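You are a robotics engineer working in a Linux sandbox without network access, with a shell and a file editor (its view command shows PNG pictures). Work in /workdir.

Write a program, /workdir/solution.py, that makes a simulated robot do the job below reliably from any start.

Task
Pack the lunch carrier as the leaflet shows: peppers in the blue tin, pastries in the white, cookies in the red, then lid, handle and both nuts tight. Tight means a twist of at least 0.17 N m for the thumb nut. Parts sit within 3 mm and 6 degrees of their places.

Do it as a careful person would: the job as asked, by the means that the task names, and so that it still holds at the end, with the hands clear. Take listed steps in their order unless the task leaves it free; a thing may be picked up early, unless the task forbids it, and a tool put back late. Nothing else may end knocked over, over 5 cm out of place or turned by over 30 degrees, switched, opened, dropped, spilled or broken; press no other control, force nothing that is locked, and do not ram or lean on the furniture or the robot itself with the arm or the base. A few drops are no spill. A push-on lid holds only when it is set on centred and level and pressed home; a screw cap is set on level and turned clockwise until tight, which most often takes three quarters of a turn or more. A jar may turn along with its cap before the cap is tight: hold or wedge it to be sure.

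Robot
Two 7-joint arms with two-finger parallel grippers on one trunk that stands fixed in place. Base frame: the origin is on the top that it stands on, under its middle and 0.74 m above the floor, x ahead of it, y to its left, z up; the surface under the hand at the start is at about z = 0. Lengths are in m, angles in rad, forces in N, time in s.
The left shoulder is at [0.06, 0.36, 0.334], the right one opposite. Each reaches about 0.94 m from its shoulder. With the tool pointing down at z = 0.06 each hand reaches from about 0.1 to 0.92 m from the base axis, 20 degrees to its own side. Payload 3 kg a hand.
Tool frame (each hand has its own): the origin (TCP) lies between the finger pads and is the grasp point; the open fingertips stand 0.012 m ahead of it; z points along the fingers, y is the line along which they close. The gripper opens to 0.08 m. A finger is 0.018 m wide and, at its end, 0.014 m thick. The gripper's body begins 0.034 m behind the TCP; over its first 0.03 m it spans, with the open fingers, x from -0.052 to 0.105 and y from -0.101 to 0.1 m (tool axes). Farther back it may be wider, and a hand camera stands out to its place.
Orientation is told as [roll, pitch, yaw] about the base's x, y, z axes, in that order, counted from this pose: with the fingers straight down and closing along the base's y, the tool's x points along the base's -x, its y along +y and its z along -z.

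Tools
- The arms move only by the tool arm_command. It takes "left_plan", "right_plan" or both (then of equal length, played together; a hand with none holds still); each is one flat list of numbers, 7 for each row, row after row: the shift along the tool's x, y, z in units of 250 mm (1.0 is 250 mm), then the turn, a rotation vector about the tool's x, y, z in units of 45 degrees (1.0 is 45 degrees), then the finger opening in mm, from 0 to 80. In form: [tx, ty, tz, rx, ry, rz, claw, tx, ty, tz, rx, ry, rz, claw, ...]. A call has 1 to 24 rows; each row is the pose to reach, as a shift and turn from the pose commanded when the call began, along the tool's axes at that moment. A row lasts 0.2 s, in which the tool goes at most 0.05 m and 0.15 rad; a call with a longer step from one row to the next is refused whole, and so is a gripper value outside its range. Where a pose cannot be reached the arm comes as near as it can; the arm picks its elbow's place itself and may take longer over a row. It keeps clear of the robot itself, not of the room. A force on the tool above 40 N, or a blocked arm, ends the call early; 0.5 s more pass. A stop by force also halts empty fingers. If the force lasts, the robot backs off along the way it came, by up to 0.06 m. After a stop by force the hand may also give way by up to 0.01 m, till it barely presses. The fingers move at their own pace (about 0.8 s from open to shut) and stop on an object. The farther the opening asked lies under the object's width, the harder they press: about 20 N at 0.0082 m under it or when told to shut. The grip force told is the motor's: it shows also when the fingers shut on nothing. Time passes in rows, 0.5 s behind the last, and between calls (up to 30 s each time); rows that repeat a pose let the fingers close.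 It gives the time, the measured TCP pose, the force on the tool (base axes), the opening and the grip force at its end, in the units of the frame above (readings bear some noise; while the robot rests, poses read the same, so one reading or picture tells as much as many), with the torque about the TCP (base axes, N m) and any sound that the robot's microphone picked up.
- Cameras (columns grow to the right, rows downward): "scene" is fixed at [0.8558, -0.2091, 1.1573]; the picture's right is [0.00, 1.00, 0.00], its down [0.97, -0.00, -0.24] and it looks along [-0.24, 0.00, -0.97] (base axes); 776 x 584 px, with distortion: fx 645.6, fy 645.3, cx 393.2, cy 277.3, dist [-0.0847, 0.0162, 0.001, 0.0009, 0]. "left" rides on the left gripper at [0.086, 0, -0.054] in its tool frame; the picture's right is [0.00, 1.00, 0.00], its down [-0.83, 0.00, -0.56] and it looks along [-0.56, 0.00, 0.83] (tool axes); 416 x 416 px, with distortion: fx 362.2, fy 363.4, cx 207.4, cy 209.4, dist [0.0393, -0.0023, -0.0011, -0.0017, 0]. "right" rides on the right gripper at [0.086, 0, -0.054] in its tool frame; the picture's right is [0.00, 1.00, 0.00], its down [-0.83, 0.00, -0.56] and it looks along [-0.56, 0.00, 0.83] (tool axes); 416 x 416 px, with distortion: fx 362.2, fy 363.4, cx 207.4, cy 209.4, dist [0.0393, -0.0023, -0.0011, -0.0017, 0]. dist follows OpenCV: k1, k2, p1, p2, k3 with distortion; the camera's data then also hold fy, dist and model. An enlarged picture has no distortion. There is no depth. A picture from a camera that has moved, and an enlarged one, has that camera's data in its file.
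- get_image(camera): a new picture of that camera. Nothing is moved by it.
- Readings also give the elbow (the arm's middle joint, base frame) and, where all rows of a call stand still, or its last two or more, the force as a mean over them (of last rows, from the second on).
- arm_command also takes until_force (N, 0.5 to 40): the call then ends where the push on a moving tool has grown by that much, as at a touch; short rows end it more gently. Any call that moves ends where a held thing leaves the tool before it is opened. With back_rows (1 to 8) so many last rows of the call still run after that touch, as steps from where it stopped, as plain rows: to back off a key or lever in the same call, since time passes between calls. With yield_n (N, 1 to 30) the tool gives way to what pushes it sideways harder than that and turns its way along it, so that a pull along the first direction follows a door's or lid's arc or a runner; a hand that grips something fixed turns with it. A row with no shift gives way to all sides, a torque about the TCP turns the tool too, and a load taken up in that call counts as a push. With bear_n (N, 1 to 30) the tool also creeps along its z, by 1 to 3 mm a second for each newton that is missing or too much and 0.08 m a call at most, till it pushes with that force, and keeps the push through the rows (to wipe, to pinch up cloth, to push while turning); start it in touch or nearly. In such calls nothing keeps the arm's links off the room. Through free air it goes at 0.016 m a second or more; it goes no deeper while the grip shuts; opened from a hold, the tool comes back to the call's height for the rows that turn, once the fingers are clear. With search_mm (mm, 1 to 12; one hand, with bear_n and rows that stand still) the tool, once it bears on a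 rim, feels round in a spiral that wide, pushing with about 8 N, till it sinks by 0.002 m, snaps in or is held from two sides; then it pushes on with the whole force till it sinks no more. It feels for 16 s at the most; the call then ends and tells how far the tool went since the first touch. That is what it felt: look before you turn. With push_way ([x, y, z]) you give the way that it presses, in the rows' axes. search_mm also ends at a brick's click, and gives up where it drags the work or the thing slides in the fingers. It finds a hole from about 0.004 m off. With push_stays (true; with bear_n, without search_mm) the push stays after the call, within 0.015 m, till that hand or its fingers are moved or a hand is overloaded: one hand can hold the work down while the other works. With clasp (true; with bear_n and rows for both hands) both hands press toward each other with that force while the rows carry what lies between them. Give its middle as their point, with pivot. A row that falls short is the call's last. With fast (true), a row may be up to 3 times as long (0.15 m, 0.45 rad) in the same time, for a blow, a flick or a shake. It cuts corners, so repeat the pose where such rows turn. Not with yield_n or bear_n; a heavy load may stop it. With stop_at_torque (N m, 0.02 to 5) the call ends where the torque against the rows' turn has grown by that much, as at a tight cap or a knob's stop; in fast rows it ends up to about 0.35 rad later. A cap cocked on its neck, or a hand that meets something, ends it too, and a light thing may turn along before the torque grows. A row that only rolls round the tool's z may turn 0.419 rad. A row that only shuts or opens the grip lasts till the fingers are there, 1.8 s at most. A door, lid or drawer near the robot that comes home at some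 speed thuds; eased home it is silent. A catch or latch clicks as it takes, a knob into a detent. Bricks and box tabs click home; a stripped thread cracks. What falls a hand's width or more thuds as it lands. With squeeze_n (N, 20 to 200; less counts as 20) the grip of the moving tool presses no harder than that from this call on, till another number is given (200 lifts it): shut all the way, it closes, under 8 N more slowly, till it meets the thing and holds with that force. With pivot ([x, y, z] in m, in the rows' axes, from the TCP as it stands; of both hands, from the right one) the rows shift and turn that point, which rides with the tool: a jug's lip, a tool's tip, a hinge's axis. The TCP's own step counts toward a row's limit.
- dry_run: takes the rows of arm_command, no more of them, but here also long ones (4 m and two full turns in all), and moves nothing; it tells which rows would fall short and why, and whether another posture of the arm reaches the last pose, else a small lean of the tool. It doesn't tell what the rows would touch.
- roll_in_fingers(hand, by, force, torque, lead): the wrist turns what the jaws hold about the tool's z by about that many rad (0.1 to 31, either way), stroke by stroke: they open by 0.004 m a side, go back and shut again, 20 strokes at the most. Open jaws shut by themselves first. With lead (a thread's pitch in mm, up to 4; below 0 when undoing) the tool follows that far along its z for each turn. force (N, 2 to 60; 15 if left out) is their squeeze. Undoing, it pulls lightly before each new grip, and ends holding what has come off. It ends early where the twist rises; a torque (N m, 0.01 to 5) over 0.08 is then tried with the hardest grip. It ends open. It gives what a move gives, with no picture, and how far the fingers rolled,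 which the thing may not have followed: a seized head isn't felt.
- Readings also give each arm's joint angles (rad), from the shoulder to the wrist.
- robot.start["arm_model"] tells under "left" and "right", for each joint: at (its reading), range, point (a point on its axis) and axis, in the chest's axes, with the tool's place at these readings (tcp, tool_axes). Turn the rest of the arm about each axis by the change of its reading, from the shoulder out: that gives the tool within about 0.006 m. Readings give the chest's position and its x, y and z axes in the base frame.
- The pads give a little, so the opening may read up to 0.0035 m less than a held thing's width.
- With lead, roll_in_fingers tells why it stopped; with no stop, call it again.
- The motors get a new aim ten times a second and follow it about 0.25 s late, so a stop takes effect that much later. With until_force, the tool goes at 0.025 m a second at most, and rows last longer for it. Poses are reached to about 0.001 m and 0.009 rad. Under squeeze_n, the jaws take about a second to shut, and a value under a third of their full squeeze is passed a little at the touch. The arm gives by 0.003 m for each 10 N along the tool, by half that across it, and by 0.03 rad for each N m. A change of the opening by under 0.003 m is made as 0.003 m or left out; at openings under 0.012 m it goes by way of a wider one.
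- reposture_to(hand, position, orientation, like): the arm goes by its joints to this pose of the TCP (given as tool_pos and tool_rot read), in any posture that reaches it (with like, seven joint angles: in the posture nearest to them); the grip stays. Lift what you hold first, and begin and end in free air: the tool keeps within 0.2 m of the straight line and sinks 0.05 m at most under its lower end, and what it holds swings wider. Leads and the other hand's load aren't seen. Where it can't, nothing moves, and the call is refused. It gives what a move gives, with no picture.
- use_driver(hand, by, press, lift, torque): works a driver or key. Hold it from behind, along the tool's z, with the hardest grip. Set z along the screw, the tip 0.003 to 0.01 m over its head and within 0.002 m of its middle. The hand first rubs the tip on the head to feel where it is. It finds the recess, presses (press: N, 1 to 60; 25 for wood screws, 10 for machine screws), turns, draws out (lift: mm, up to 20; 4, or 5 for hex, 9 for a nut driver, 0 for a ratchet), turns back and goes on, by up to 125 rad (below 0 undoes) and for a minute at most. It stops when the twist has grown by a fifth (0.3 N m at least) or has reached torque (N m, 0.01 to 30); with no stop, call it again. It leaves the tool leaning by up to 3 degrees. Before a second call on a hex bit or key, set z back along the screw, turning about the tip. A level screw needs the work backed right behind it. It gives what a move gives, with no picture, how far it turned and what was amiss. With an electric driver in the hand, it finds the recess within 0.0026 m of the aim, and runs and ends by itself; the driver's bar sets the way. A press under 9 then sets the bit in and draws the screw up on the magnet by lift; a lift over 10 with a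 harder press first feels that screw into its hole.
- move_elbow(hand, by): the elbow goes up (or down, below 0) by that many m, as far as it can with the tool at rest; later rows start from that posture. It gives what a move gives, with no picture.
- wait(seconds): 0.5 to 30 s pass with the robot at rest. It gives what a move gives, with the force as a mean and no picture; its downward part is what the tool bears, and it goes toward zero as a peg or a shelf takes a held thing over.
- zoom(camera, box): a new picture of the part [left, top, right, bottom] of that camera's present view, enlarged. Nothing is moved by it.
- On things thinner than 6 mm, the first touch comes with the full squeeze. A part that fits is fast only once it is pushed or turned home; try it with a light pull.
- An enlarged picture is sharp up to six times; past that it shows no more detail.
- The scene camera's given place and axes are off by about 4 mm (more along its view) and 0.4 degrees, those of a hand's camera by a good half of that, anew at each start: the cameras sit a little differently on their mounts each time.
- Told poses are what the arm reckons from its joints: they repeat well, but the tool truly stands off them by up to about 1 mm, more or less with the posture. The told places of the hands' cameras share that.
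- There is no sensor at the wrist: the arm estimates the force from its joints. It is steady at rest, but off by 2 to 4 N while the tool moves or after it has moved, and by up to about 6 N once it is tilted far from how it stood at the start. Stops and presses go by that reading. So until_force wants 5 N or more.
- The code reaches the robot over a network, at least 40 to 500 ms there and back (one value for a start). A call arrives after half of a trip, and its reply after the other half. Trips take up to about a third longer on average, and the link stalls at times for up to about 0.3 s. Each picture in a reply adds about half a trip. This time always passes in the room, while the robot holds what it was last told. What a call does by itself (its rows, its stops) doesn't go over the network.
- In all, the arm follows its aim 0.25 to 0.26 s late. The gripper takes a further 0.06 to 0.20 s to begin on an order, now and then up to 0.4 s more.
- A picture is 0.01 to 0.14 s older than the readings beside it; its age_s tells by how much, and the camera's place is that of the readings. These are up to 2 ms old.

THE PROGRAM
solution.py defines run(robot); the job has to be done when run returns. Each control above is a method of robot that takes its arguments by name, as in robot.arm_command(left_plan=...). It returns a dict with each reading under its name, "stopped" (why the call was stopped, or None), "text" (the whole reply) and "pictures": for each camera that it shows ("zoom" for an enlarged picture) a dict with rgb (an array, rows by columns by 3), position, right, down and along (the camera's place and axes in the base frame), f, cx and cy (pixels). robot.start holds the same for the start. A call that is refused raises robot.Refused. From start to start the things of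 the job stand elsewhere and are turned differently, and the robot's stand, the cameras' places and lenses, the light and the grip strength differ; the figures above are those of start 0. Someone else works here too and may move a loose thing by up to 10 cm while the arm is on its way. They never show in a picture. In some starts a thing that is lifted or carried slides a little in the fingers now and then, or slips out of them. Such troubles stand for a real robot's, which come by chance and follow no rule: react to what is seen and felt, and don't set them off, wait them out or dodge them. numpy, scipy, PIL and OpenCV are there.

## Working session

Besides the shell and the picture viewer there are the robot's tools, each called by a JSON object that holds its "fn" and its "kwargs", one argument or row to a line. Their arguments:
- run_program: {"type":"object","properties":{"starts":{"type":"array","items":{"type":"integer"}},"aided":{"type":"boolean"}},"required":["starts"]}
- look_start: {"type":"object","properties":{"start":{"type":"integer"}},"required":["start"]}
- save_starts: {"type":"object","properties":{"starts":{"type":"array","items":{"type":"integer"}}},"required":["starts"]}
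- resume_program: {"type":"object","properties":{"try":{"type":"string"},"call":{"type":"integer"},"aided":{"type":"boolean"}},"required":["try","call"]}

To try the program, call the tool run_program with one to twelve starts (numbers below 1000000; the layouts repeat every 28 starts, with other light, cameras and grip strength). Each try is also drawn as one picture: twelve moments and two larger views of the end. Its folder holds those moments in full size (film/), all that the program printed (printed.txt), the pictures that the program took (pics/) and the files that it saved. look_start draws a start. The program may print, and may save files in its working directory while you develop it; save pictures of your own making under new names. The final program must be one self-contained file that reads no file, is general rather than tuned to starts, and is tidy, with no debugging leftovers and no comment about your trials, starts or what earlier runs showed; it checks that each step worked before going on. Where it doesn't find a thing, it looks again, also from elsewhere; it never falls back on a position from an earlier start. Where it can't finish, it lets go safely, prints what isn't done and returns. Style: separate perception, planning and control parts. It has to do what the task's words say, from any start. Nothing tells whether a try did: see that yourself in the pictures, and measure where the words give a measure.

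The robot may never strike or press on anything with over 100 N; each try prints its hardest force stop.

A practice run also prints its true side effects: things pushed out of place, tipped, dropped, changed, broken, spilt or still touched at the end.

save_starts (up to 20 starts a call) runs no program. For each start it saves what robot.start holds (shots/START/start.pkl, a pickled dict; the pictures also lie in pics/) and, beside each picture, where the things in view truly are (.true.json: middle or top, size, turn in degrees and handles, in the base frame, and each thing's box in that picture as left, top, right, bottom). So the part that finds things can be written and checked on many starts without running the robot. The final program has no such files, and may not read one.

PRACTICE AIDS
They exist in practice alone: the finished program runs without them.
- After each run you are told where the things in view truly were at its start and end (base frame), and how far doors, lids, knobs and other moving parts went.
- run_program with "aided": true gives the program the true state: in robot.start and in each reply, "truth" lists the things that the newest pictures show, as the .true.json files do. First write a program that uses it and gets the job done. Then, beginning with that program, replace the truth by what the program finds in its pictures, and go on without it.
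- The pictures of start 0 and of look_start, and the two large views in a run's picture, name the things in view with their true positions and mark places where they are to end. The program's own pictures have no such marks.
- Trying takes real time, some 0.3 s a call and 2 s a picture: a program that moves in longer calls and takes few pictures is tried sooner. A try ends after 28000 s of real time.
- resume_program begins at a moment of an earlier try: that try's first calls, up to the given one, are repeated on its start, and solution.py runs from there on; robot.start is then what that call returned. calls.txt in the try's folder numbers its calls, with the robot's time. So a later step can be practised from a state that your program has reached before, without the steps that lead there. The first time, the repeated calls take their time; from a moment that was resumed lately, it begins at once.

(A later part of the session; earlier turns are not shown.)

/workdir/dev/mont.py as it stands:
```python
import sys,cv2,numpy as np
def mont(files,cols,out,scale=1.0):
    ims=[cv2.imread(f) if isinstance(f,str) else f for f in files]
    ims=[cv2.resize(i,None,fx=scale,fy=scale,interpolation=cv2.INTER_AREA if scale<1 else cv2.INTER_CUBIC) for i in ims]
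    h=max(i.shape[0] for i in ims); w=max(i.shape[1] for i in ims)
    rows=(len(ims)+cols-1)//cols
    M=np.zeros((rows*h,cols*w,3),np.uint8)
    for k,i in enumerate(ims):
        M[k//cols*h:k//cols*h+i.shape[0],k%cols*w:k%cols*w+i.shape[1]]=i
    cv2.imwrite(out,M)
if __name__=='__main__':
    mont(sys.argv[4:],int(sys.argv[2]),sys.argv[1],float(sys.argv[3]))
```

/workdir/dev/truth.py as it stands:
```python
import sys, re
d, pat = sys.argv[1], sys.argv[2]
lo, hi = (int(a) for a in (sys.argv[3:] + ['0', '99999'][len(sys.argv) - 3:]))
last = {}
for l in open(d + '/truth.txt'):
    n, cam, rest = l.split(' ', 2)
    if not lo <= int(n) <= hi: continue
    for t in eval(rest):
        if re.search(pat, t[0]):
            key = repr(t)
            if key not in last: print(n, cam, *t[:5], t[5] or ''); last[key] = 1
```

```bash
cd /workdir; grep -n "pastry" runs/034_start65/log.txt | grep -E "fit0|MISHAP|fill" | head -20 | cut -c1-420; grep -n "MISHAP" runs/034_start65/log.txt | head
```

```text
217:[ 152  313.7] fill pastry
225:[ 158  324.7]  fit030 pick | pastry p=[551.4  -54.07   8.  ] yaw=-150.0 tilt=0.0 q=0.75 d=[ 4.05 -1.61  0.  ] r=[-0. -0. -0.] slips [[-0.0, 0.0, -0.6]] 
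229:[ 162  330.3]  fit031 holds | pastry p=[549.17 -56.15  31.65] yaw=-149.8 tilt=4.2 q=0.67 d=[-1.57 -1.66 -1.09] r=[-3.09  2.94  0.17] slips [[-0.9, 2.6, 0.3]] paint 1.00 cpu 0.1
233:[ 165  332.6]  fit032 gauge | pastry p=[ 435.69 -188.64  179.56] yaw=-178.9 tilt=1.6 q=0.77 d=[-1.24 -0.43  0.38] r=[-1.41  0.84  0.19] | white tin p=[ 405.92 -188.85   54.2 ] yaw=0.5 tilt=0.0 q=0.72 d=[-3.19 -1.54 -0.  ] r=[ 0.   -0.   -0.28] slips [[-0.7, 1.6, 2.0], [1.7, 0.4, -0.3]] paint 1.00 cpu 1.0
240:[ 171  344.5]  fit033 check | pastry p=[ 435.52 -189.18   58.99] yaw=-179.5 tilt=1.6 q=0.76 d=[ 1.74 -0.32 -1.21] r=[-1.38 -0.81  0.  ] | white tin p=[ 407.79 -189.76   54.2 ] yaw=1.0 tilt=0.0 q=0.77 d=[ 1.86 -0.91  0.  ] r=[-0.   -0.    0.49] slips [[0.4, 1.7, -1.5], [-0.9, -1.5, -1.8]] paint 1.00 cpu 1.0
244:[ 171  344.5] fill pastry
251:[ 176  351.5]  fit034 pick | pastry p=[555.31 152.36   8.  ] yaw=-30.0 tilt=0.0 q=0.89 d=[-0.22  1.62  0.  ] r=[ 0. -0. -0.] slips [[0.0, -0.0, -1.1]] 
255:[ 180  357.2]  fit035 holds | pastry p=[558.5  151.62  30.68] yaw=-29.7 tilt=4.6 q=0.80 d=[ 2.43 -0.87 -1.55] r=[-0.19 -4.56  0.28] slips [[-1.4, -1.3, 0.3]] paint 1.00 cpu 0.1
259:[ 183  360.6]  fit036 gauge | pastry p=[ 380.29 -190.53  178.89] yaw=1.2 tilt=1.5 q=0.66 d=[0.18 0.21 0.7 ] r=[ 0.84 -1.    0.12] | white tin p=[ 405.09 -187.89   54.2 ] yaw=1.5 tilt=0.0 q=0.69 d=[-2.69  1.87 -0.  ] r=[0.   0.   0.48] slips [[-0.3, -2.4, 1.4], [0.9, 1.3, -0.4]] paint 1.00 cpu 0.7
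266:[ 189  372.7]  fit037 check | pastry p=[ 379.51 -188.16   59.24] yaw=1.4 tilt=8.7 q=0.60 d=[ 0.61  1.   -1.08] r=[-3.01 -8.12 -0.05] | white tin p=[ 405.99 -186.71   54.2 ] yaw=1.1 tilt=0.0 q=0.58 d=[0.9  1.17 0.  ] r=[ 0.    0.   -0.42] slips [[1.4, -0.2, -1.2], [-1.6, -0.2, -0.1]] paint 1.00 cpu 1.0
267:[ 189  372.7] MISHAP in confirm the pastry does not sit in its place
303:[ 213  437.3]  fit038 check | pastry p=[ 375.42 -188.35   55.8 ] yaw=1.2 tilt=4.4 q=0.59 d=[-0.37  1.11 -4.43] r=[-2.05  3.91  0.02] | white tin p=[ 404.91 -189.12   54.2 ] yaw=1.0 tilt=0.0 q=0.74 d=[ 0.7  -0.62  0.  ] r=[ 0.  -0.  -0.2] slips [[0.2, 0.3, -0.6], [-0.3, -0.2, -1.2]] paint 1.00 cpu 0.9
304:[ 213  437.3] MISHAP in confirm the pastry does not sit in its place
305:[ 213  437.3]  fit039 locate | pastry p=[ 371.1  -181.13   60.  ] yaw=-59.3 tilt=52.7 q=0.69 d=[0. 0. 0.] r=[0. 0. 0.] slips [[0.3, -0.4, -0.3], [-0.3, 0.4, 0.2]] pastry at [ 376.51 -189.08   80.2 ] lodges True cpu 3
307:[ 213  437.3] fill pastry
312:[ 217  446.5]  fit040 locate | pastry p=[ 374.77 -187.6    56.22] yaw=-0.0 tilt=4.8 q=0.71 d=[0. 0. 0.] r=[0. 0. 0.] slips [[0.4, 0.4, -0.0], [-0.4, -0.5, 0.1]] pastry at [ 375.59 -188.27   66.42] lodges True cpu 3
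319:[ 217  446.5] MISHAP in rearrange there is no room for the hand at the pastry
351:[ 230  492.7]  fit041 check | pastry p=[ 375.09 -187.9    55.49] yaw=1.0 tilt=6.4 q=0.60 d=[-0.07  1.22 -4.77] r=[-1.87  6.11  0.04] | white tin p=[ 404.96 -188.96   54.2 ] yaw=1.0 tilt=0.0 q=0.74 d=[ 0.97 -0.67  0.  ] r=[ 0.   -0.   -0.05] slips [[0.3, 0.5, -1.0], [-0.5, -0.4, -1.1]] paint 1.00 cpu 0.9
352:[ 230  492.7] MISHAP in confirm the pastry does not sit in its place
354:[ 230  492.7] fill pastry
267:[ 189  372.7] MISHAP in confirm the pastry does not sit in its place
304:[ 213  437.3] MISHAP in confirm the pastry does not sit in its place
319:[ 217  446.5] MISHAP in rearrange there is no room for the hand at the pastry
352:[ 230  492.7] MISHAP in confirm the pastry does not sit in its place
369:[ 237  504.7] MISHAP in rearrange there is no room for the hand at the pastry
404:[ 252  554.9] MISHAP in confirm the pastry does not sit in its place
419:[ 257  564.8] MISHAP in rearrange there is no room for the hand at the pastry
454:[ 272  623.2] MISHAP in confirm the pastry does not sit in its place
468:[ 276  630.3] MISHAP in rearrange there is no room for the hand at the pastry
502:[ 290  681.5] MISHAP in confirm the pastry does not sit in its place
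```

```bash
cd /workdir; cat dev/lib.py; ls runs/034_start65 | head -80; python3 dev/truth.py runs/034_start65 'pastry|white' 185 192 | cut -c1-250
```

```text
import glob, json, sys, time, pickle, os
sys.path.insert(0,'/workdir/dev')
from mont import mont
for _f in sorted(glob.glob('/workdir/src/[a-z]_*.py')):
    exec(compile(open(_f).read(), _f, 'exec'))
np.set_printoptions(precision=4, suppress=True, linewidth=170)
def loadpic(f):
    d = json.load(open(f[:-4] + '.json')); d['rgb'] = cv2.imread(f)[:, :, ::-1].copy(); return d
def tool_of(view): return view.told @ CAMERA.inverse()
def loadview(f, mount=None, opening=0.08):
    v = View(loadpic(f), mount)
    if opening is not None: v.blinds = [(s, p, 1.5*MM) for s, p in hand_pieces(tool_of(v), opening)[:4]]
    return v
def draw(view, bodies, k=2, scenery=(), col=(0,255,0)):
    im = cv2.resize(np.ascontiguousarray(view.rgb[:, :, ::-1]), None, fx=k, fy=k, interpolation=cv2.INTER_CUBIC)
    for b in bodies:
        P, N = contours(view, b, blinds_of([o for o in (*bodies, *scenery) if o is not b]))
        if len(P):
            for u in view.project(P):
                cv2.circle(im, tuple(np.round(((u + 0.5) * k - 0.5) * 16).astype(int)), 16, col, -1, cv2.LINE_AA, 4)
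    return im
def fmt(b): return f"{b.kind} p={np.round(b.pose.p*1000,2)} yaw={b.pose.yaw/DEG:.2f} tilt={b.pose.tilt/DEG:.1f} q={b.quality:.2f}"
def survey_views(d):
    fs = [f for f in sorted(glob.glob(d + '/pics/*.png')) if '000_' not in f][:6]
    return [loadview(f) for f in fs]
def survey_truth(d):
    T = {}
    for l in json.load(open(d + '/truth.json')):
        for t in l: T[(t['name'], round(t['centre'][0], 2), round(t['centre'][1], 2))] = t
    return list(T.values())
def unplain(t): return Body(t[0], Pose(t[1], t[2]))
def loadfit(f):
    d = pickle.load(open(f, 'rb')); V = []
    for v in d['views']:
        R = v['told'][1]
        V.append(View(dict(rgb=cv2.imdecode(v['png'], 1), position=v['told'][0], right=R[:, 0], down=R[:, 1], along=R[:, 2], f=v['focal'][0], fy=v['focal'][1], cx=v['middle'][0], cy=v['middle'][1], dist=v['lens']),
                      Pose(*v['mount']), [((FINGER + HAND)[i], Pose(p, R), m) for i, p, R, m in v['blinds']]))
    d['views'] = V
    for k in ('bodies', 'after', 'scenery', 'mats'):
        if d.get(k): d[k] = [unplain(t) for t in d[k]]
    return d
def plainviews(vs):
    V = []
    for v in vs:
        R = v['told'][1]
        V.append(View(dict(rgb=cv2.imdecode(v['png'], 1), position=v['told'][0], right=R[:, 0], down=R[:, 1], along=R[:, 2], f=v['focal'][0], fy=v['focal'][1], cx=v['middle'][0], cy=v['middle'][1], dist=v['lens']),
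                      Pose(*v['mount']), [((FINGER + HAND)[i], Pose(p, R), m) for i, p, R, m in v['blinds']]))
    return V
def loaddrop(f):
    d = pickle.load(open(f, 'rb')); d['views'] = plainviews(d['views']); T = Table()
    for k, v in d['table'].items(): setattr(T, k, [unplain(t) for t in v])
    d['table'], d['lost'], d['place'] = T, unplain(d['lost']), unplain(d['place'])
    return d
def tile(ims, cols, size=None):
    ims = [cv2.resize(i, size, interpolation=cv2.INTER_AREA) if size else i for i in ims]
    ims += [np.zeros_like(ims[0])] * (-len(ims) % cols)
    return np.vstack([np.hstack(ims[k:k + cols]) for k in range(0, len(ims), cols)])
calls.txt
film
film.png
fit001_calibrate.jpg
fit001_calibrate.pkl
fit002_calibrate.jpg
fit002_calibrate.pkl
fit003_pick.jpg
fit003_pick.pkl
fit004_holds.jpg
fit004_holds.pkl
fit005_gauge.jpg
fit005_gauge.pkl
fit006_holds.jpg
fit006_holds.pkl
fit007_check.jpg
fit007_check.pkl
fit008_pick.jpg
fit008_pick.pkl
fit009_holds.jpg
fit009_holds.pkl
fit010_gauge.jpg
fit010_gauge.pkl
fit011_check.jpg
fit011_check.pkl
fit012_pick.jpg
fit012_pick.pkl
fit013_holds.jpg
fit013_holds.pkl
fit014_gauge.jpg
fit014_gauge.pkl
fit015_check.jpg
fit015_check.pkl
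fit016_pick.jpg
fit016_pick.pkl
fit017_holds.jpg
fit017_holds.pkl
fit018_gauge.jpg
fit018_gauge.pkl
fit019_check.jpg
fit019_check.pkl
fit020_pick.jpg
fit020_pick.pkl
fit021_holds.jpg
fit021_holds.pkl
fit022_gauge.jpg
fit022_gauge.pkl
fit023_check.jpg
fit023_check.pkl
fit024_pick.jpg
fit024_pick.pkl
fit025_holds.jpg
fit025_holds.pkl
fit026_gauge.jpg
fit026_gauge.pkl
fit027_gauge.jpg
fit027_gauge.pkl
fit028_holds.jpg
fit028_holds.pkl
fit029_check.jpg
fit029_check.pkl
fit030_pick.jpg
fit030_pick.pkl
fit031_holds.jpg
fit031_holds.pkl
fit032_gauge.jpg
fit032_gauge.pkl
fit033_check.jpg
fit033_check.pkl
fit034_pick.jpg
fit034_pick.pkl
fit035_holds.jpg
fit035_holds.pkl
fit036_gauge.jpg
fit036_gauge.pkl
fit037_check.jpg
fit037_check.pkl
fit038_check.jpg
fit038_check.pkl
fit039_locate.jpg
187 left white food tin [0.405, -0.189, 0.076] 1.0 0 [0.054, 0.098] 
187 left coiled pastry [0.433, -0.188, 0.071] 135.0 0 [0.06, 0.081] 
187 left coiled pastry [0.377, -0.189, 0.071] -17.0 0 [0.06, 0.081] 
```

```bash
cd /workdir; cat src/a_geometry.py
```

```text
"""Pack the lunch carrier in the order that its leaflet shows.

The file has five parts: geometry (poses and the shapes of the parts and of the hand), perception
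(pictures to poses), planning (poses to grips), control (grips to arm commands) and the job itself.
Lengths are in metres and angles in radians; the tables of shapes are written in millimetres.
"""
import itertools
from dataclasses import dataclass, replace
from functools import cached_property, lru_cache, partial

import cv2
import numpy as np
from scipy.linalg import block_diag
from scipy.spatial import ConvexHull
from scipy.spatial.transform import Rotation

# ======================================================================================================
# Geometry
# ======================================================================================================

MM = 0.001
DEG = np.pi / 180
X, Y, Z = np.eye(3)
DOWN = np.diag([-1.0, 1.0, -1.0])  # the tool's axes with the fingers straight down


def turn(axis, angle=1.0):
    return Rotation.from_rotvec(np.asarray(axis, float) * angle).as_matrix()


def turn_vector(rotation):
    return Rotation.from_matrix(rotation).as_rotvec()


def unit(vector):
    return vector / np.maximum(np.linalg.norm(vector, axis=-1, keepdims=True), 1e-12)


def wrap(angle, period=2 * np.pi):
    return (angle + period / 2) % period - period / 2


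def bearing(vector):
    return float(np.arctan2(vector[1], vector[0]))


def angle_between(a, b):
    return float(np.arccos(np.clip(unit(a) @ unit(b), -1, 1)))


def angle_about(axis, a, b):
    """The angle from direction a to direction b, both across the axis."""
    return float(np.arctan2(axis @ np.cross(a, b), a @ b))


def shortest_turn(a, b):
    """The rotation that takes direction a to direction b."""
    axis = np.cross(a, b)
    return turn(unit(axis) if np.linalg.norm(axis) > 1e-9 else X, angle_between(a, b))


class Pose:
    """A rigid placement: position p and rotation R."""

    def __init__(self, p=(0.0, 0.0, 0.0), R=None):
        self.p = np.array(p, float)
        self.R = np.eye(3) if R is None else np.array(R, float)

    def __matmul__(self, other):
        return Pose(self.p + self.R @ other.p, self.R @ other.R)

    def __call__(self, points):
        return np.asarray(points) @ self.R.T + self.p

    def inverse(self):
        return Pose(-self.R.T @ self.p, self.R.T)

    def shifted(self, shift):
        return Pose(self.p + shift, self.R)

    def raised(self, height):
        return self.shifted(Z * height)

    def turned(self, rotation):
        return Pose(self.p, rotation @ self.R)

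    def spun(self, angle):
        """Turned about its own z."""
        return Pose(self.p, self.R @ turn(Z, angle))

    def toward(self, other, share):
        swing = turn_vector(self.R.T @ other.R)
        return Pose(self.p + share * (other.p - self.p), self.R @ turn(swing, share))

    def gap(self, other):
        """Distance and angle to another pose."""
        return np.linalg.norm(other.p - self.p), np.linalg.norm(turn_vector(self.R.T @ other.R))

    def levelled(self, z):
        """Standing flat at a height."""
        return Pose((*self.p[:2], z), turn(Z, self.yaw))

    @property
    def yaw(self):
        return float(np.arctan2(self.R[1, 0] - self.R[0, 1], self.R[0, 0] + self.R[1, 1]))

    @property
    def tilt(self):
        return angle_between(self.R[:, 2], Z)


def circle(radius, z, x=0.0, count=48):
    a = np.linspace(0, 2 * np.pi, count, endpoint=False)
    return np.c_[x + radius * np.cos(a), radius * np.sin(a), np.full(count, float(z))] * MM


class Solid:
    """A convex piece. With a floor it is a cup, open at its top: what lies inside is seen through the opening."""

    def __init__(self, points, coarse=None, floor=None, drawn=True, paint=None):
        self.points, self.coarse = points, points if coarse is None else coarse
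        self.planes = np.unique(ConvexHull(self.coarse).equations.round(5), axis=0)
        self.middle = (self.points.min(0) + self.points.max(0)) / 2
        self.radius = np.linalg.norm(self.points - self.middle, axis=1).max()
        self.floor, self.drawn, self.paint = floor, drawn, paint

    def moved(self, pose):
        floor = None if self.floor is None else self.floor + pose.p[2] / MM
        return Solid(pose(self.points), pose(self.coarse), floor, self.drawn, self.paint)

    def distance(self, points):
        """A lower bound of each point's distance from the piece; negative inside."""
        return (points @ self.planes[:, :3].T + self.planes[:, 3]).max(1)

    @cached_property
    def skin(self):
        """Points all over the surface; of a cup, round the inside of its rim too and not over its opening."""
        spacing = 4 * MM if self.radius < 0.15 else 12 * MM
        spans = [np.linspace(a, b, int((b - a) / spacing) + 2) for a, b in zip(self.points.min(0), self.points.max(0))]
        grid = np.stack(np.meshgrid(*spans), -1).reshape(-1, 3)
        heights = grid @ self.planes[:, :3].T + self.planes[:, 3]
        depth = heights.max(1, keepdims=True)
        points = (grid - depth * self.planes[heights.argmax(1), :3])[np.abs(depth[:, 0]) < spacing / 2]
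        points = np.vstack([points, self.points[::1 + len(self.points) // 100]])
        if self.floor is not None:
            rim = circle(TIN_INSIDE, self.points[:, 2].max() / MM, count=120)
            points = np.vstack([points[np.hypot(points[:, 0], points[:, 1]) > TIN_INSIDE * MM], rim])
        return points

    def hides(self, points, eye, margin):
        """Which points are hidden from the eye by the piece, grown by the margin."""
        rays = unit(eye - points)
        near = np.linalg.norm(np.cross(self.middle - points, rays), axis=1) < self.radius + abs(margin)
        hidden = np.zeros(len(points), bool)
        if near.any():
            height = points[near] @ self.planes[:, :3].T + self.planes[:, 3] - margin
            rate = rays[near] @ self.planes[:, :3].T
            reach = -height / np.where(np.abs(rate) < 1e-9, 1e-9, rate)
            enter = np.where(rate < -1e-9, reach, 0.0).max(1)
            exits = np.where(rate >= -1e-9, reach, np.inf)
            leave = np.minimum(exits.min(1), np.linalg.norm(eye - points[near], axis=1))
            through = enter < leave
            if self.floor is not None:
                by_the_top = self.planes[exits.argmin(1), 2] > 0.99
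                rim = points[near] + rays[near] * leave[:, None]
                in_opening = np.hypot(rim[:, 0], rim[:, 1]) < TIN_INSIDE * MM
                through &= ~(by_the_top & in_opening & (np.hypot(points[near, 0], points[near, 1]) < TIN_OUTSIDE * MM))
            hidden[near] = through
        return hidden


def lathe(profile, x=0.0, **options):
    """A convex solid of revolution from (radius, z) pairs."""
    facets = 32 if max(r for r, _ in profile) > 40 else 16
    return Solid(np.vstack([circle(r, z, x, 64) for r, z in profile]),
                 np.vstack([circle(r, z, x, facets) for r, z in profile]), **options)


def corners(xs, ys, zs):
    return np.array(list(itertools.product(xs, ys, zs)), float) * MM


def ring(radius, z, x=0.0):
    """A round edge as points and their tangents."""
    points = circle(radius, z, x, int(np.clip(radius * 2.5, 16, 72)))
    return points, unit(np.roll(points, -1, 0) - np.roll(points, 1, 0))


def line(start, end, count):
    start, end = np.array(start) * MM, np.array(end) * MM
    shares = (np.arange(count)[:, None] + 0.5) / count
    return start + shares * (end - start), np.tile(unit(end - start), (count, 1))


@dataclass
class Shape:
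    """What a part looks like: convex pieces, whose outlines show, and sharp edges."""
    solids: list
    edges: list
    centre: np.ndarray
    radius: float
    round: bool = True
    foot: float = 0.0  # the radius, in millimetres, of a base that is not drawn

    @cached_property
    def skin(self):
        return np.vstack([solid.skin for solid in self.solids])


ROD_X, ROD_TOP = 70.0, 165.0
TIN_OUTSIDE, TIN_INSIDE, TIN_FOOT, TIN_FLOOR, DIVIDER_TOP = 57.0, 54.6, 6.0, 6.0, 15.0
TIN_HEIGHT = {'blue tin': 56.0, 'white tin': 44.0, 'red tin': 36.0}
LUG_TOP, LUG_BOTTOM = 10.0, 16.0  # below the tin's rim
MAT_TOP = 8.0
SIDES = (-1, 1)


def tin_shape(height, crossed, paint):
    solids = [lathe([(TIN_OUTSIDE, TIN_FOOT), (TIN_OUTSIDE, height - 0.2)], floor=TIN_FLOOR, paint=paint),
              Solid(corners((-1.4, 1.4), (-53, 53), (TIN_FLOOR, DIVIDER_TOP)), drawn=False)]
    if crossed:
        solids.append(Solid(corners((-53, 53), (-1.4, 1.4), (TIN_FLOOR, DIVIDER_TOP)), drawn=False))
    edges = [ring(TIN_OUTSIDE, height - 0.2)]
    for side in SIDES:
        solids.append(lathe([(9, height - LUG_BOTTOM), (9, height - LUG_TOP)], side * ROD_X))
        edges += [ring(radius, height - LUG_TOP, side * ROD_X) for radius in (3.8, 8.8)]
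    return Shape(solids, edges, np.array([0, 0, height - 10]) * MM, 80 * MM, round=False, foot=53)


def frame_shape():
    solids = [lathe([(57, 0), (57, 9.3)], floor=4.3, paint='pale')]
    for side in SIDES:
        solids.append(Solid(corners((side * 56, side * 79.5), (-8.75, 8.75), (0, 4))))
        solids.append(lathe([(3, 8), (3, ROD_TOP - 1.5), (2, ROD_TOP)], side * ROD_X))
    return Shape(solids, [ring(57, 9.3)], np.array([0, 0, 75]) * MM, 115 * MM, round=False)


def lid_shape():
    solids = [lathe([(57, 6.3), (57, 8.3), (40, 12.4), (12, 14.3)], paint='red'),
              lathe([(13, 17.3), (13, 25.8), (12.6, 26.3)], paint='steel')]
    return Shape(solids, [ring(12.8, 26.2)], np.array([0, 0, 12]) * MM, 58 * MM, foot=53)


def handle_shape():
    grip = np.vstack([circle(r, x, count=16) for r, x in ((6, -25.7), (7.75, -13), (7.75, 13), (6, 25.7))])
    solids = [Solid(corners((-63.5, 63.5), (-10, 10), (0, 3.8)), paint='steel'),
              Solid(grip @ turn(Y, np.pi / 2).T + Z * 36.2 * MM, paint='wood')]
    edges = []
    for side in SIDES:
        solids.append(lathe([(9, 0), (9, 3.8)], side * ROD_X))
        solids.append(lathe([(2, 4), (2, 32)], side * 34))
        edges.append(ring(3.7, 3.8, side * ROD_X))
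    return Shape(solids, edges, np.array([0, 0, 14]) * MM, 80 * MM, round=False)


def round_shape(profiles, paints, edges=()):
    solids = [lathe(profile, paint=paint) for profile, paint in zip(profiles, paints)]
    top = max(z for profile in profiles for _, z in profile)
    radius = max(np.hypot(r, z - top / 2) for profile in profiles for r, z in profile)
    return Shape(solids, [ring(r, z) for r, z in edges], Z * top / 2 * MM, radius * MM)


def mat_shape(depth, width):
    solid = Solid(corners((-depth / 2, depth / 2), (-width / 2, width / 2), (0, MAT_TOP)), paint='teal')
    return Shape([solid], [], solid.middle, solid.radius, round=False)


def leaflet_shape():
    """A sheet that leans back on its stand, with the origin at the middle of its foot."""
    stand = Solid(np.vstack([corners((0, -200), (-211, 211), (0,)), corners((-150,), (-211, 211), (260,))]),
                  drawn=False, paint='paper')
    edges = [line((0, -211, 0), (0, 211, 0), 50)] + [line((0, 211 * side, 0), (-86, 211 * side, 150), 25) for side in SIDES]
    return Shape([stand], edges, np.array([-25, 0, 20]) * MM, stand.radius, round=False)


SHAPES = {
    'frame': frame_shape(),
    'lid': lid_shape(),
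    'handle': handle_shape(),
    'blue tin': tin_shape(TIN_HEIGHT['blue tin'], True, 'blue'),
    'white tin': tin_shape(TIN_HEIGHT['white tin'], False, 'pale'),
    'red tin': tin_shape(TIN_HEIGHT['red tin'], True, 'red'),
    'pepper': round_shape([[(11, 0), (18.2, 6), (19.6, 27), (15.75, 37)], [(13.6, 37), (12, 40), (4, 41.4)]],
                          ['green', 'red']),
    'pastry': round_shape([[(20.7, 0), (22.8, 2), (24.4, 6), (24.5, 17.5), (23.3, 19.8), (18, 21.2)]], ['baked']),
    'cookie': round_shape([[(14, 0), (17.8, 2.2), (19.85, 4.3), (19.85, 10.7), (16, 16), (6, 19.3)], [(4.5, 19), (4, 21), (1, 22)]],
                          ['baked', None]),
    'nut': round_shape([[(12.3, 0), (12.3, 12)]], ['brass'], [(12.2, 12), (3.2, 12)]),
    'food mat': mat_shape(300, 330),
    'tin mat': mat_shape(300, 370),
    'leaflet': leaflet_shape(),
}
MATS = ('food mat', 'tin mat')
FIXTURES = (*MATS, 'leaflet')
FOODS = ('pepper', 'pastry', 'cookie')
FALLEN_TILT = {'pepper': 86 * DEG, 'nut': 90 * DEG, 'handle': 94 * DEG}  # how the parts that can fall over come to lie
PARTS = {'blue tin': 1, 'pepper': 4, 'white tin': 1, 'pastry': 2, 'red tin': 1, 'cookie': 4, 'lid': 1, 'handle': 1, 'nut': 2}


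@dataclass(eq=False)
class Body:
    """A part at a pose."""
    kind: str
    pose: Pose
    quality: float = 0.0
    shape: Shape = None

    def __post_init__(self):
        self.shape = self.shape or SHAPES[self.kind]

    @property
    def centre(self):
        return self.pose(self.shape.centre)

    @property
    def skin(self):
        return self.pose(self.shape.skin)

    @property
    def fallen(self):
        return self.pose.tilt > 50 * DEG

    def distance(self, points):
        local = self.pose.inverse()(np.atleast_2d(points))
        return np.min([solid.distance(local) for solid in self.shape.solids], axis=0)

    def at(self, pose):
        return Body(self.kind, pose, self.quality, self.shape)


def united(first, *others):
    """Bodies that stand on one another, as one body with the pose of the first."""
    pieces = [(body.shape, first.pose.inverse() @ body.pose) for body in (first, *others)]
    solids = [solid.moved(pose) for shape, pose in pieces for solid in shape.solids]
    edges = [(pose(points), tangents @ pose.R.T) for shape, pose in pieces for points, tangents in shape.edges]
    return Body(first.kind, first.pose, shape=replace(first.shape, solids=solids, edges=edges))


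REACH_LOW, REACH_HIGH = np.array([0.1, -0.85]), np.array([0.85, 0.65])  # the part of the table that is searched


class Terrain:
    """The height of whatever stands on the table, with each thing widened by a margin."""
    LOW, HIGH = REACH_LOW - 0.15, REACH_HIGH + 0.15

    def __init__(self, bodies, margin):
        self.step = np.clip(margin / 3, 0.7 * MM, 4 * MM)
        self.heights = np.zeros(((self.HIGH - self.LOW) / self.step).astype(int), np.float32)
        for body in bodies:
            for solid in body.shape.solids:
                self.add(solid, body.pose, margin)

    def cells(self, points):
        return np.clip(((points[:, :2] - self.LOW) / self.step).round().astype(int), 0, np.array(self.heights.shape) - 1)

    def add(self, solid, pose, margin):
        points = pose(solid.points)
        first, last = self.cells(np.array([points.min(0) - margin, points.max(0) + margin]))
        window = np.s_[first[0]:last[0] + 1, first[1]:last[1] + 1]
        places = np.stack(np.mgrid[window], -1) * self.step + self.LOW - pose.p[:2]
        normals = solid.planes[:, :3] @ pose.R.T
        slack = margin * np.hypot(normals[:, 0], normals[:, 1]) - solid.planes[:, 3] - places @ normals[:, :2].T
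        upper = normals[:, 2] > -1e-4
        top = (slack[..., upper] / np.maximum(normals[upper, 2], 1e-4)).min(-1)
        covered = top >= (slack[..., ~upper] / normals[~upper, 2]).max(-1)
        if solid.floor is not None:
            top[np.linalg.norm(places, axis=-1) < TIN_INSIDE * MM - margin] = solid.floor * MM
        self.heights[window] = np.maximum(self.heights[window], np.where(covered, top + pose.p[2], 0))

    def under(self, points):
        return self.heights[tuple(self.cells(points).T)]

    def gap(self, points):
        """How far the points may sink before one of them touches; below zero, how far they must rise."""
        return float((points[:, 2] - self.under(points)).min())

    def cost(self, points):
        """A charge for points that come near, where their place is known only roughly."""
        gap = self.gap(points)
        return np.inf if gap < 0 else max(0.0, 10 - gap / (3 * MM))


# The hand in its tool frame: z along the fingers, y along their travel.
FINGER_TIP = 12 * MM
CAMERA_AT = np.array([86, 0, -54]) * MM
CAMERA_TILT = np.arctan2(0.563, 0.8264)
CAMERA = Pose(CAMERA_AT, turn(Y, -CAMERA_TILT) @ turn(Z, np.pi / 2))  # columns: right, down, along
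FINGER = [Solid(corners((-9, 9), (0, 14.5), (12, -6))),
          Solid(np.vstack([corners((-9.5, 9.5), (4, 15.5), (-5,)), corners((-10.5, 10.5), (8, 22), (-16,)),
                           corners((-10.5, 10.5), (10, 27.5), (-26, -34))]))]
CAMERA_HOUSING = Solid(CAMERA(corners((-14, 14), (-14, 14), (-27, -1))))
HAND = [
    Solid(np.vstack([corners((-19, 19), (-102, 102), (-34,)), corners((-21, 21), (-102, 102), (-106,)),
                     corners((-32, 32), (-18, 18), (-92, -106))])),
    Solid(corners((-53, -28), (-17, 17), (-41, -78))),
    Solid(np.vstack([corners((28,), (-6, 6), (-85, -98)), corners((90,), (-6, 6), (-60, -73))])),
    lathe([(45, -106), (45, -165), (52, -190), (52, -290)]),
    Solid(corners((-26, 26), (-102, 102), (-106, -148))),
    CAMERA_HOUSING,
]


def hand_pieces(tool, opening):
    """The hand's convex pieces, each with its pose."""
    places = [tool @ Pose(side * opening / 2 * Y, np.diag([side, side, 1.0])) for side in SIDES]
    return list(itertools.product(FINGER, places)) + [(piece, tool) for piece in HAND]


@lru_cache(maxsize=32)
def hand_skin(opening):
    """Points all over the hand, in its tool frame."""
    return np.vstack([pose(piece.skin) for piece, pose in hand_pieces(Pose(), opening)])


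UPPER_ARM, FOREARM, ELBOW_OFFSET = 316 * MM, 384 * MM, 82.5 * MM  # the elbow stands off the axes of both links
WRIST_BACK, WRIST_OFFSET = 207 * MM, 88 * MM  # the forearm's end: behind the TCP, and off the tool's axis
JOINT_RANGES = np.array([  # the parts that are used: the elbow and the wrist are never stretched out straight
    (-2.83, 1.35), (-1.69, 1.69), (-2.83, 2.83), (0.85, 3.0), (-1.9, 1.9), (0.08, 3.09), (-3.6, 2.03)])
JOINT_EASE = np.array([0.3, 0.3, 0.3, 0.2, 0.3, 0.3, 0.3])  # how far from its ends a joint is at ease
EASY_REACH = 0.69  # from the shoulder to the forearm's end
WRIST_MIDDLE = JOINT_RANGES[6].mean()
FOREARM_BULGE = np.array([  # the forearm bulges toward the robot's middle: back from its end, and sideways
    (0, 0), (0, 40), (0, 82), (80, 70), (160, 50), (240, 25)]) * MM
LINK_BALL = np.vstack([circle(55 * np.sin(a), -55 * np.cos(a), count=24) for a in np.linspace(0.1, np.pi / 2, 6)])


def corner(side, other, opposite):
    """A triangle's angle between two of its sides."""
    return np.arccos(np.clip((side ** 2 + other ** 2 - opposite ** 2) / (2 * side * other), -1, 1))


class Posture:
    """An arm with its tool at a pose and its elbow up. The left arm (sign 1) is the mirror image of the right one."""

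    def __init__(self, shoulder, sign, tool):
        axis, back = tool.R[:, 2], tool(-Z * WRIST_BACK)
        upper, lower = np.hypot([UPPER_ARM, FOREARM], ELBOW_OFFSET)
        offset, forearm = np.zeros(3), unit(back - shoulder)
        for share in (1, 1, 0.7, 0.7, 0.7, 0.7):
            offset = unit(offset + share * (unit(forearm - forearm @ axis * axis) - offset))
            span = back - WRIST_OFFSET * offset - shoulder
            length, ahead = np.linalg.norm(span), unit(span * (1, 1, 0))
            slope = np.arcsin(span[2] / length)
            rise = slope + corner(length, upper, lower) + np.arctan(ELBOW_OFFSET / UPPER_ARM)
            fall = slope - corner(length, lower, upper) - np.arctan(ELBOW_OFFSET / FOREARM)
            forearm = np.cos(fall) * ahead + np.sin(fall) * Z
        self.tool, self.shoulder, self.wrist, self.forearm = tool, shoulder, shoulder + span, forearm
        self.upper_arm = np.cos(rise) * ahead + np.sin(rise) * Z
        self.elbow = shoulder + UPPER_ARM * self.upper_arm + ELBOW_OFFSET * (np.sin(rise) * ahead - np.cos(rise) * Z)
        self.elbow_axis, wrist_axis = np.array([-ahead[1], ahead[0], 0]), np.cross(offset, axis)
        self.forearm_ends = [(self.wrist, -sign * wrist_axis)]
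        if forearm @ axis > np.cos(0.4):  # a nearly straight wrist may also stay on the shoulder's side
            self.forearm_ends.append((back - WRIST_OFFSET * unit(ahead - ahead @ axis * axis), -sign * self.elbow_axis))
        twist = sign * angle_about(forearm, wrist_axis, self.elbow_axis)
        roll = sign * angle_about(axis, -tool.R[:, 0], offset)
        self.joints = np.array([-sign * bearing(ahead), np.pi / 2 - rise, 0, rise - fall, twist,
                                np.arctan2(forearm @ offset, forearm @ axis), WRIST_MIDDLE + wrap(roll - WRIST_MIDDLE)])

    @property
    def skin(self):
        """Points on the underside of the links. The more the hand leans, the lower they may hang."""
        middles = [self.shoulder + np.outer(np.linspace(0.3, 1, 5) * UPPER_ARM, self.upper_arm),
                   self.elbow + np.outer((-55 * MM, 0, 55 * MM), self.elbow_axis),
                   self.wrist - np.outer(np.linspace(0.1, 1, 7) * FOREARM, self.forearm),
                   *(end + FOREARM_BULGE @ (-self.forearm, sideways) for end, sideways in self.forearm_ends)]
        return (np.vstack(middles)[:, None] + LINK_BALL).reshape(-1, 3) - Z * 30 * MM * np.hypot(*self.tool.R[:2, 2])

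    @property
    def eased(self):
        """The tool's pose, drawn toward the shoulder if the arm has to stretch for it."""
        span = self.wrist - self.shoulder
        return self.tool.shifted(-unit(span * (1, 1, 0)) * max(0.0, np.linalg.norm(span) - EASY_REACH))

    @property
    def strain(self):
        """A charge, comparable to seconds, for joints near their ends and for reaching in front of the other shoulder."""
        slack = np.minimum(self.joints - JOINT_RANGES[:, 0], JOINT_RANGES[:, 1] - self.joints)
        across = max(0.0, -np.sign(self.shoulder[1]) * self.tool.p[1] - 0.27)
        return np.inf if slack.min() < 0 else 30 * np.maximum(0, JOINT_EASE - slack).sum() + 250 * across
```

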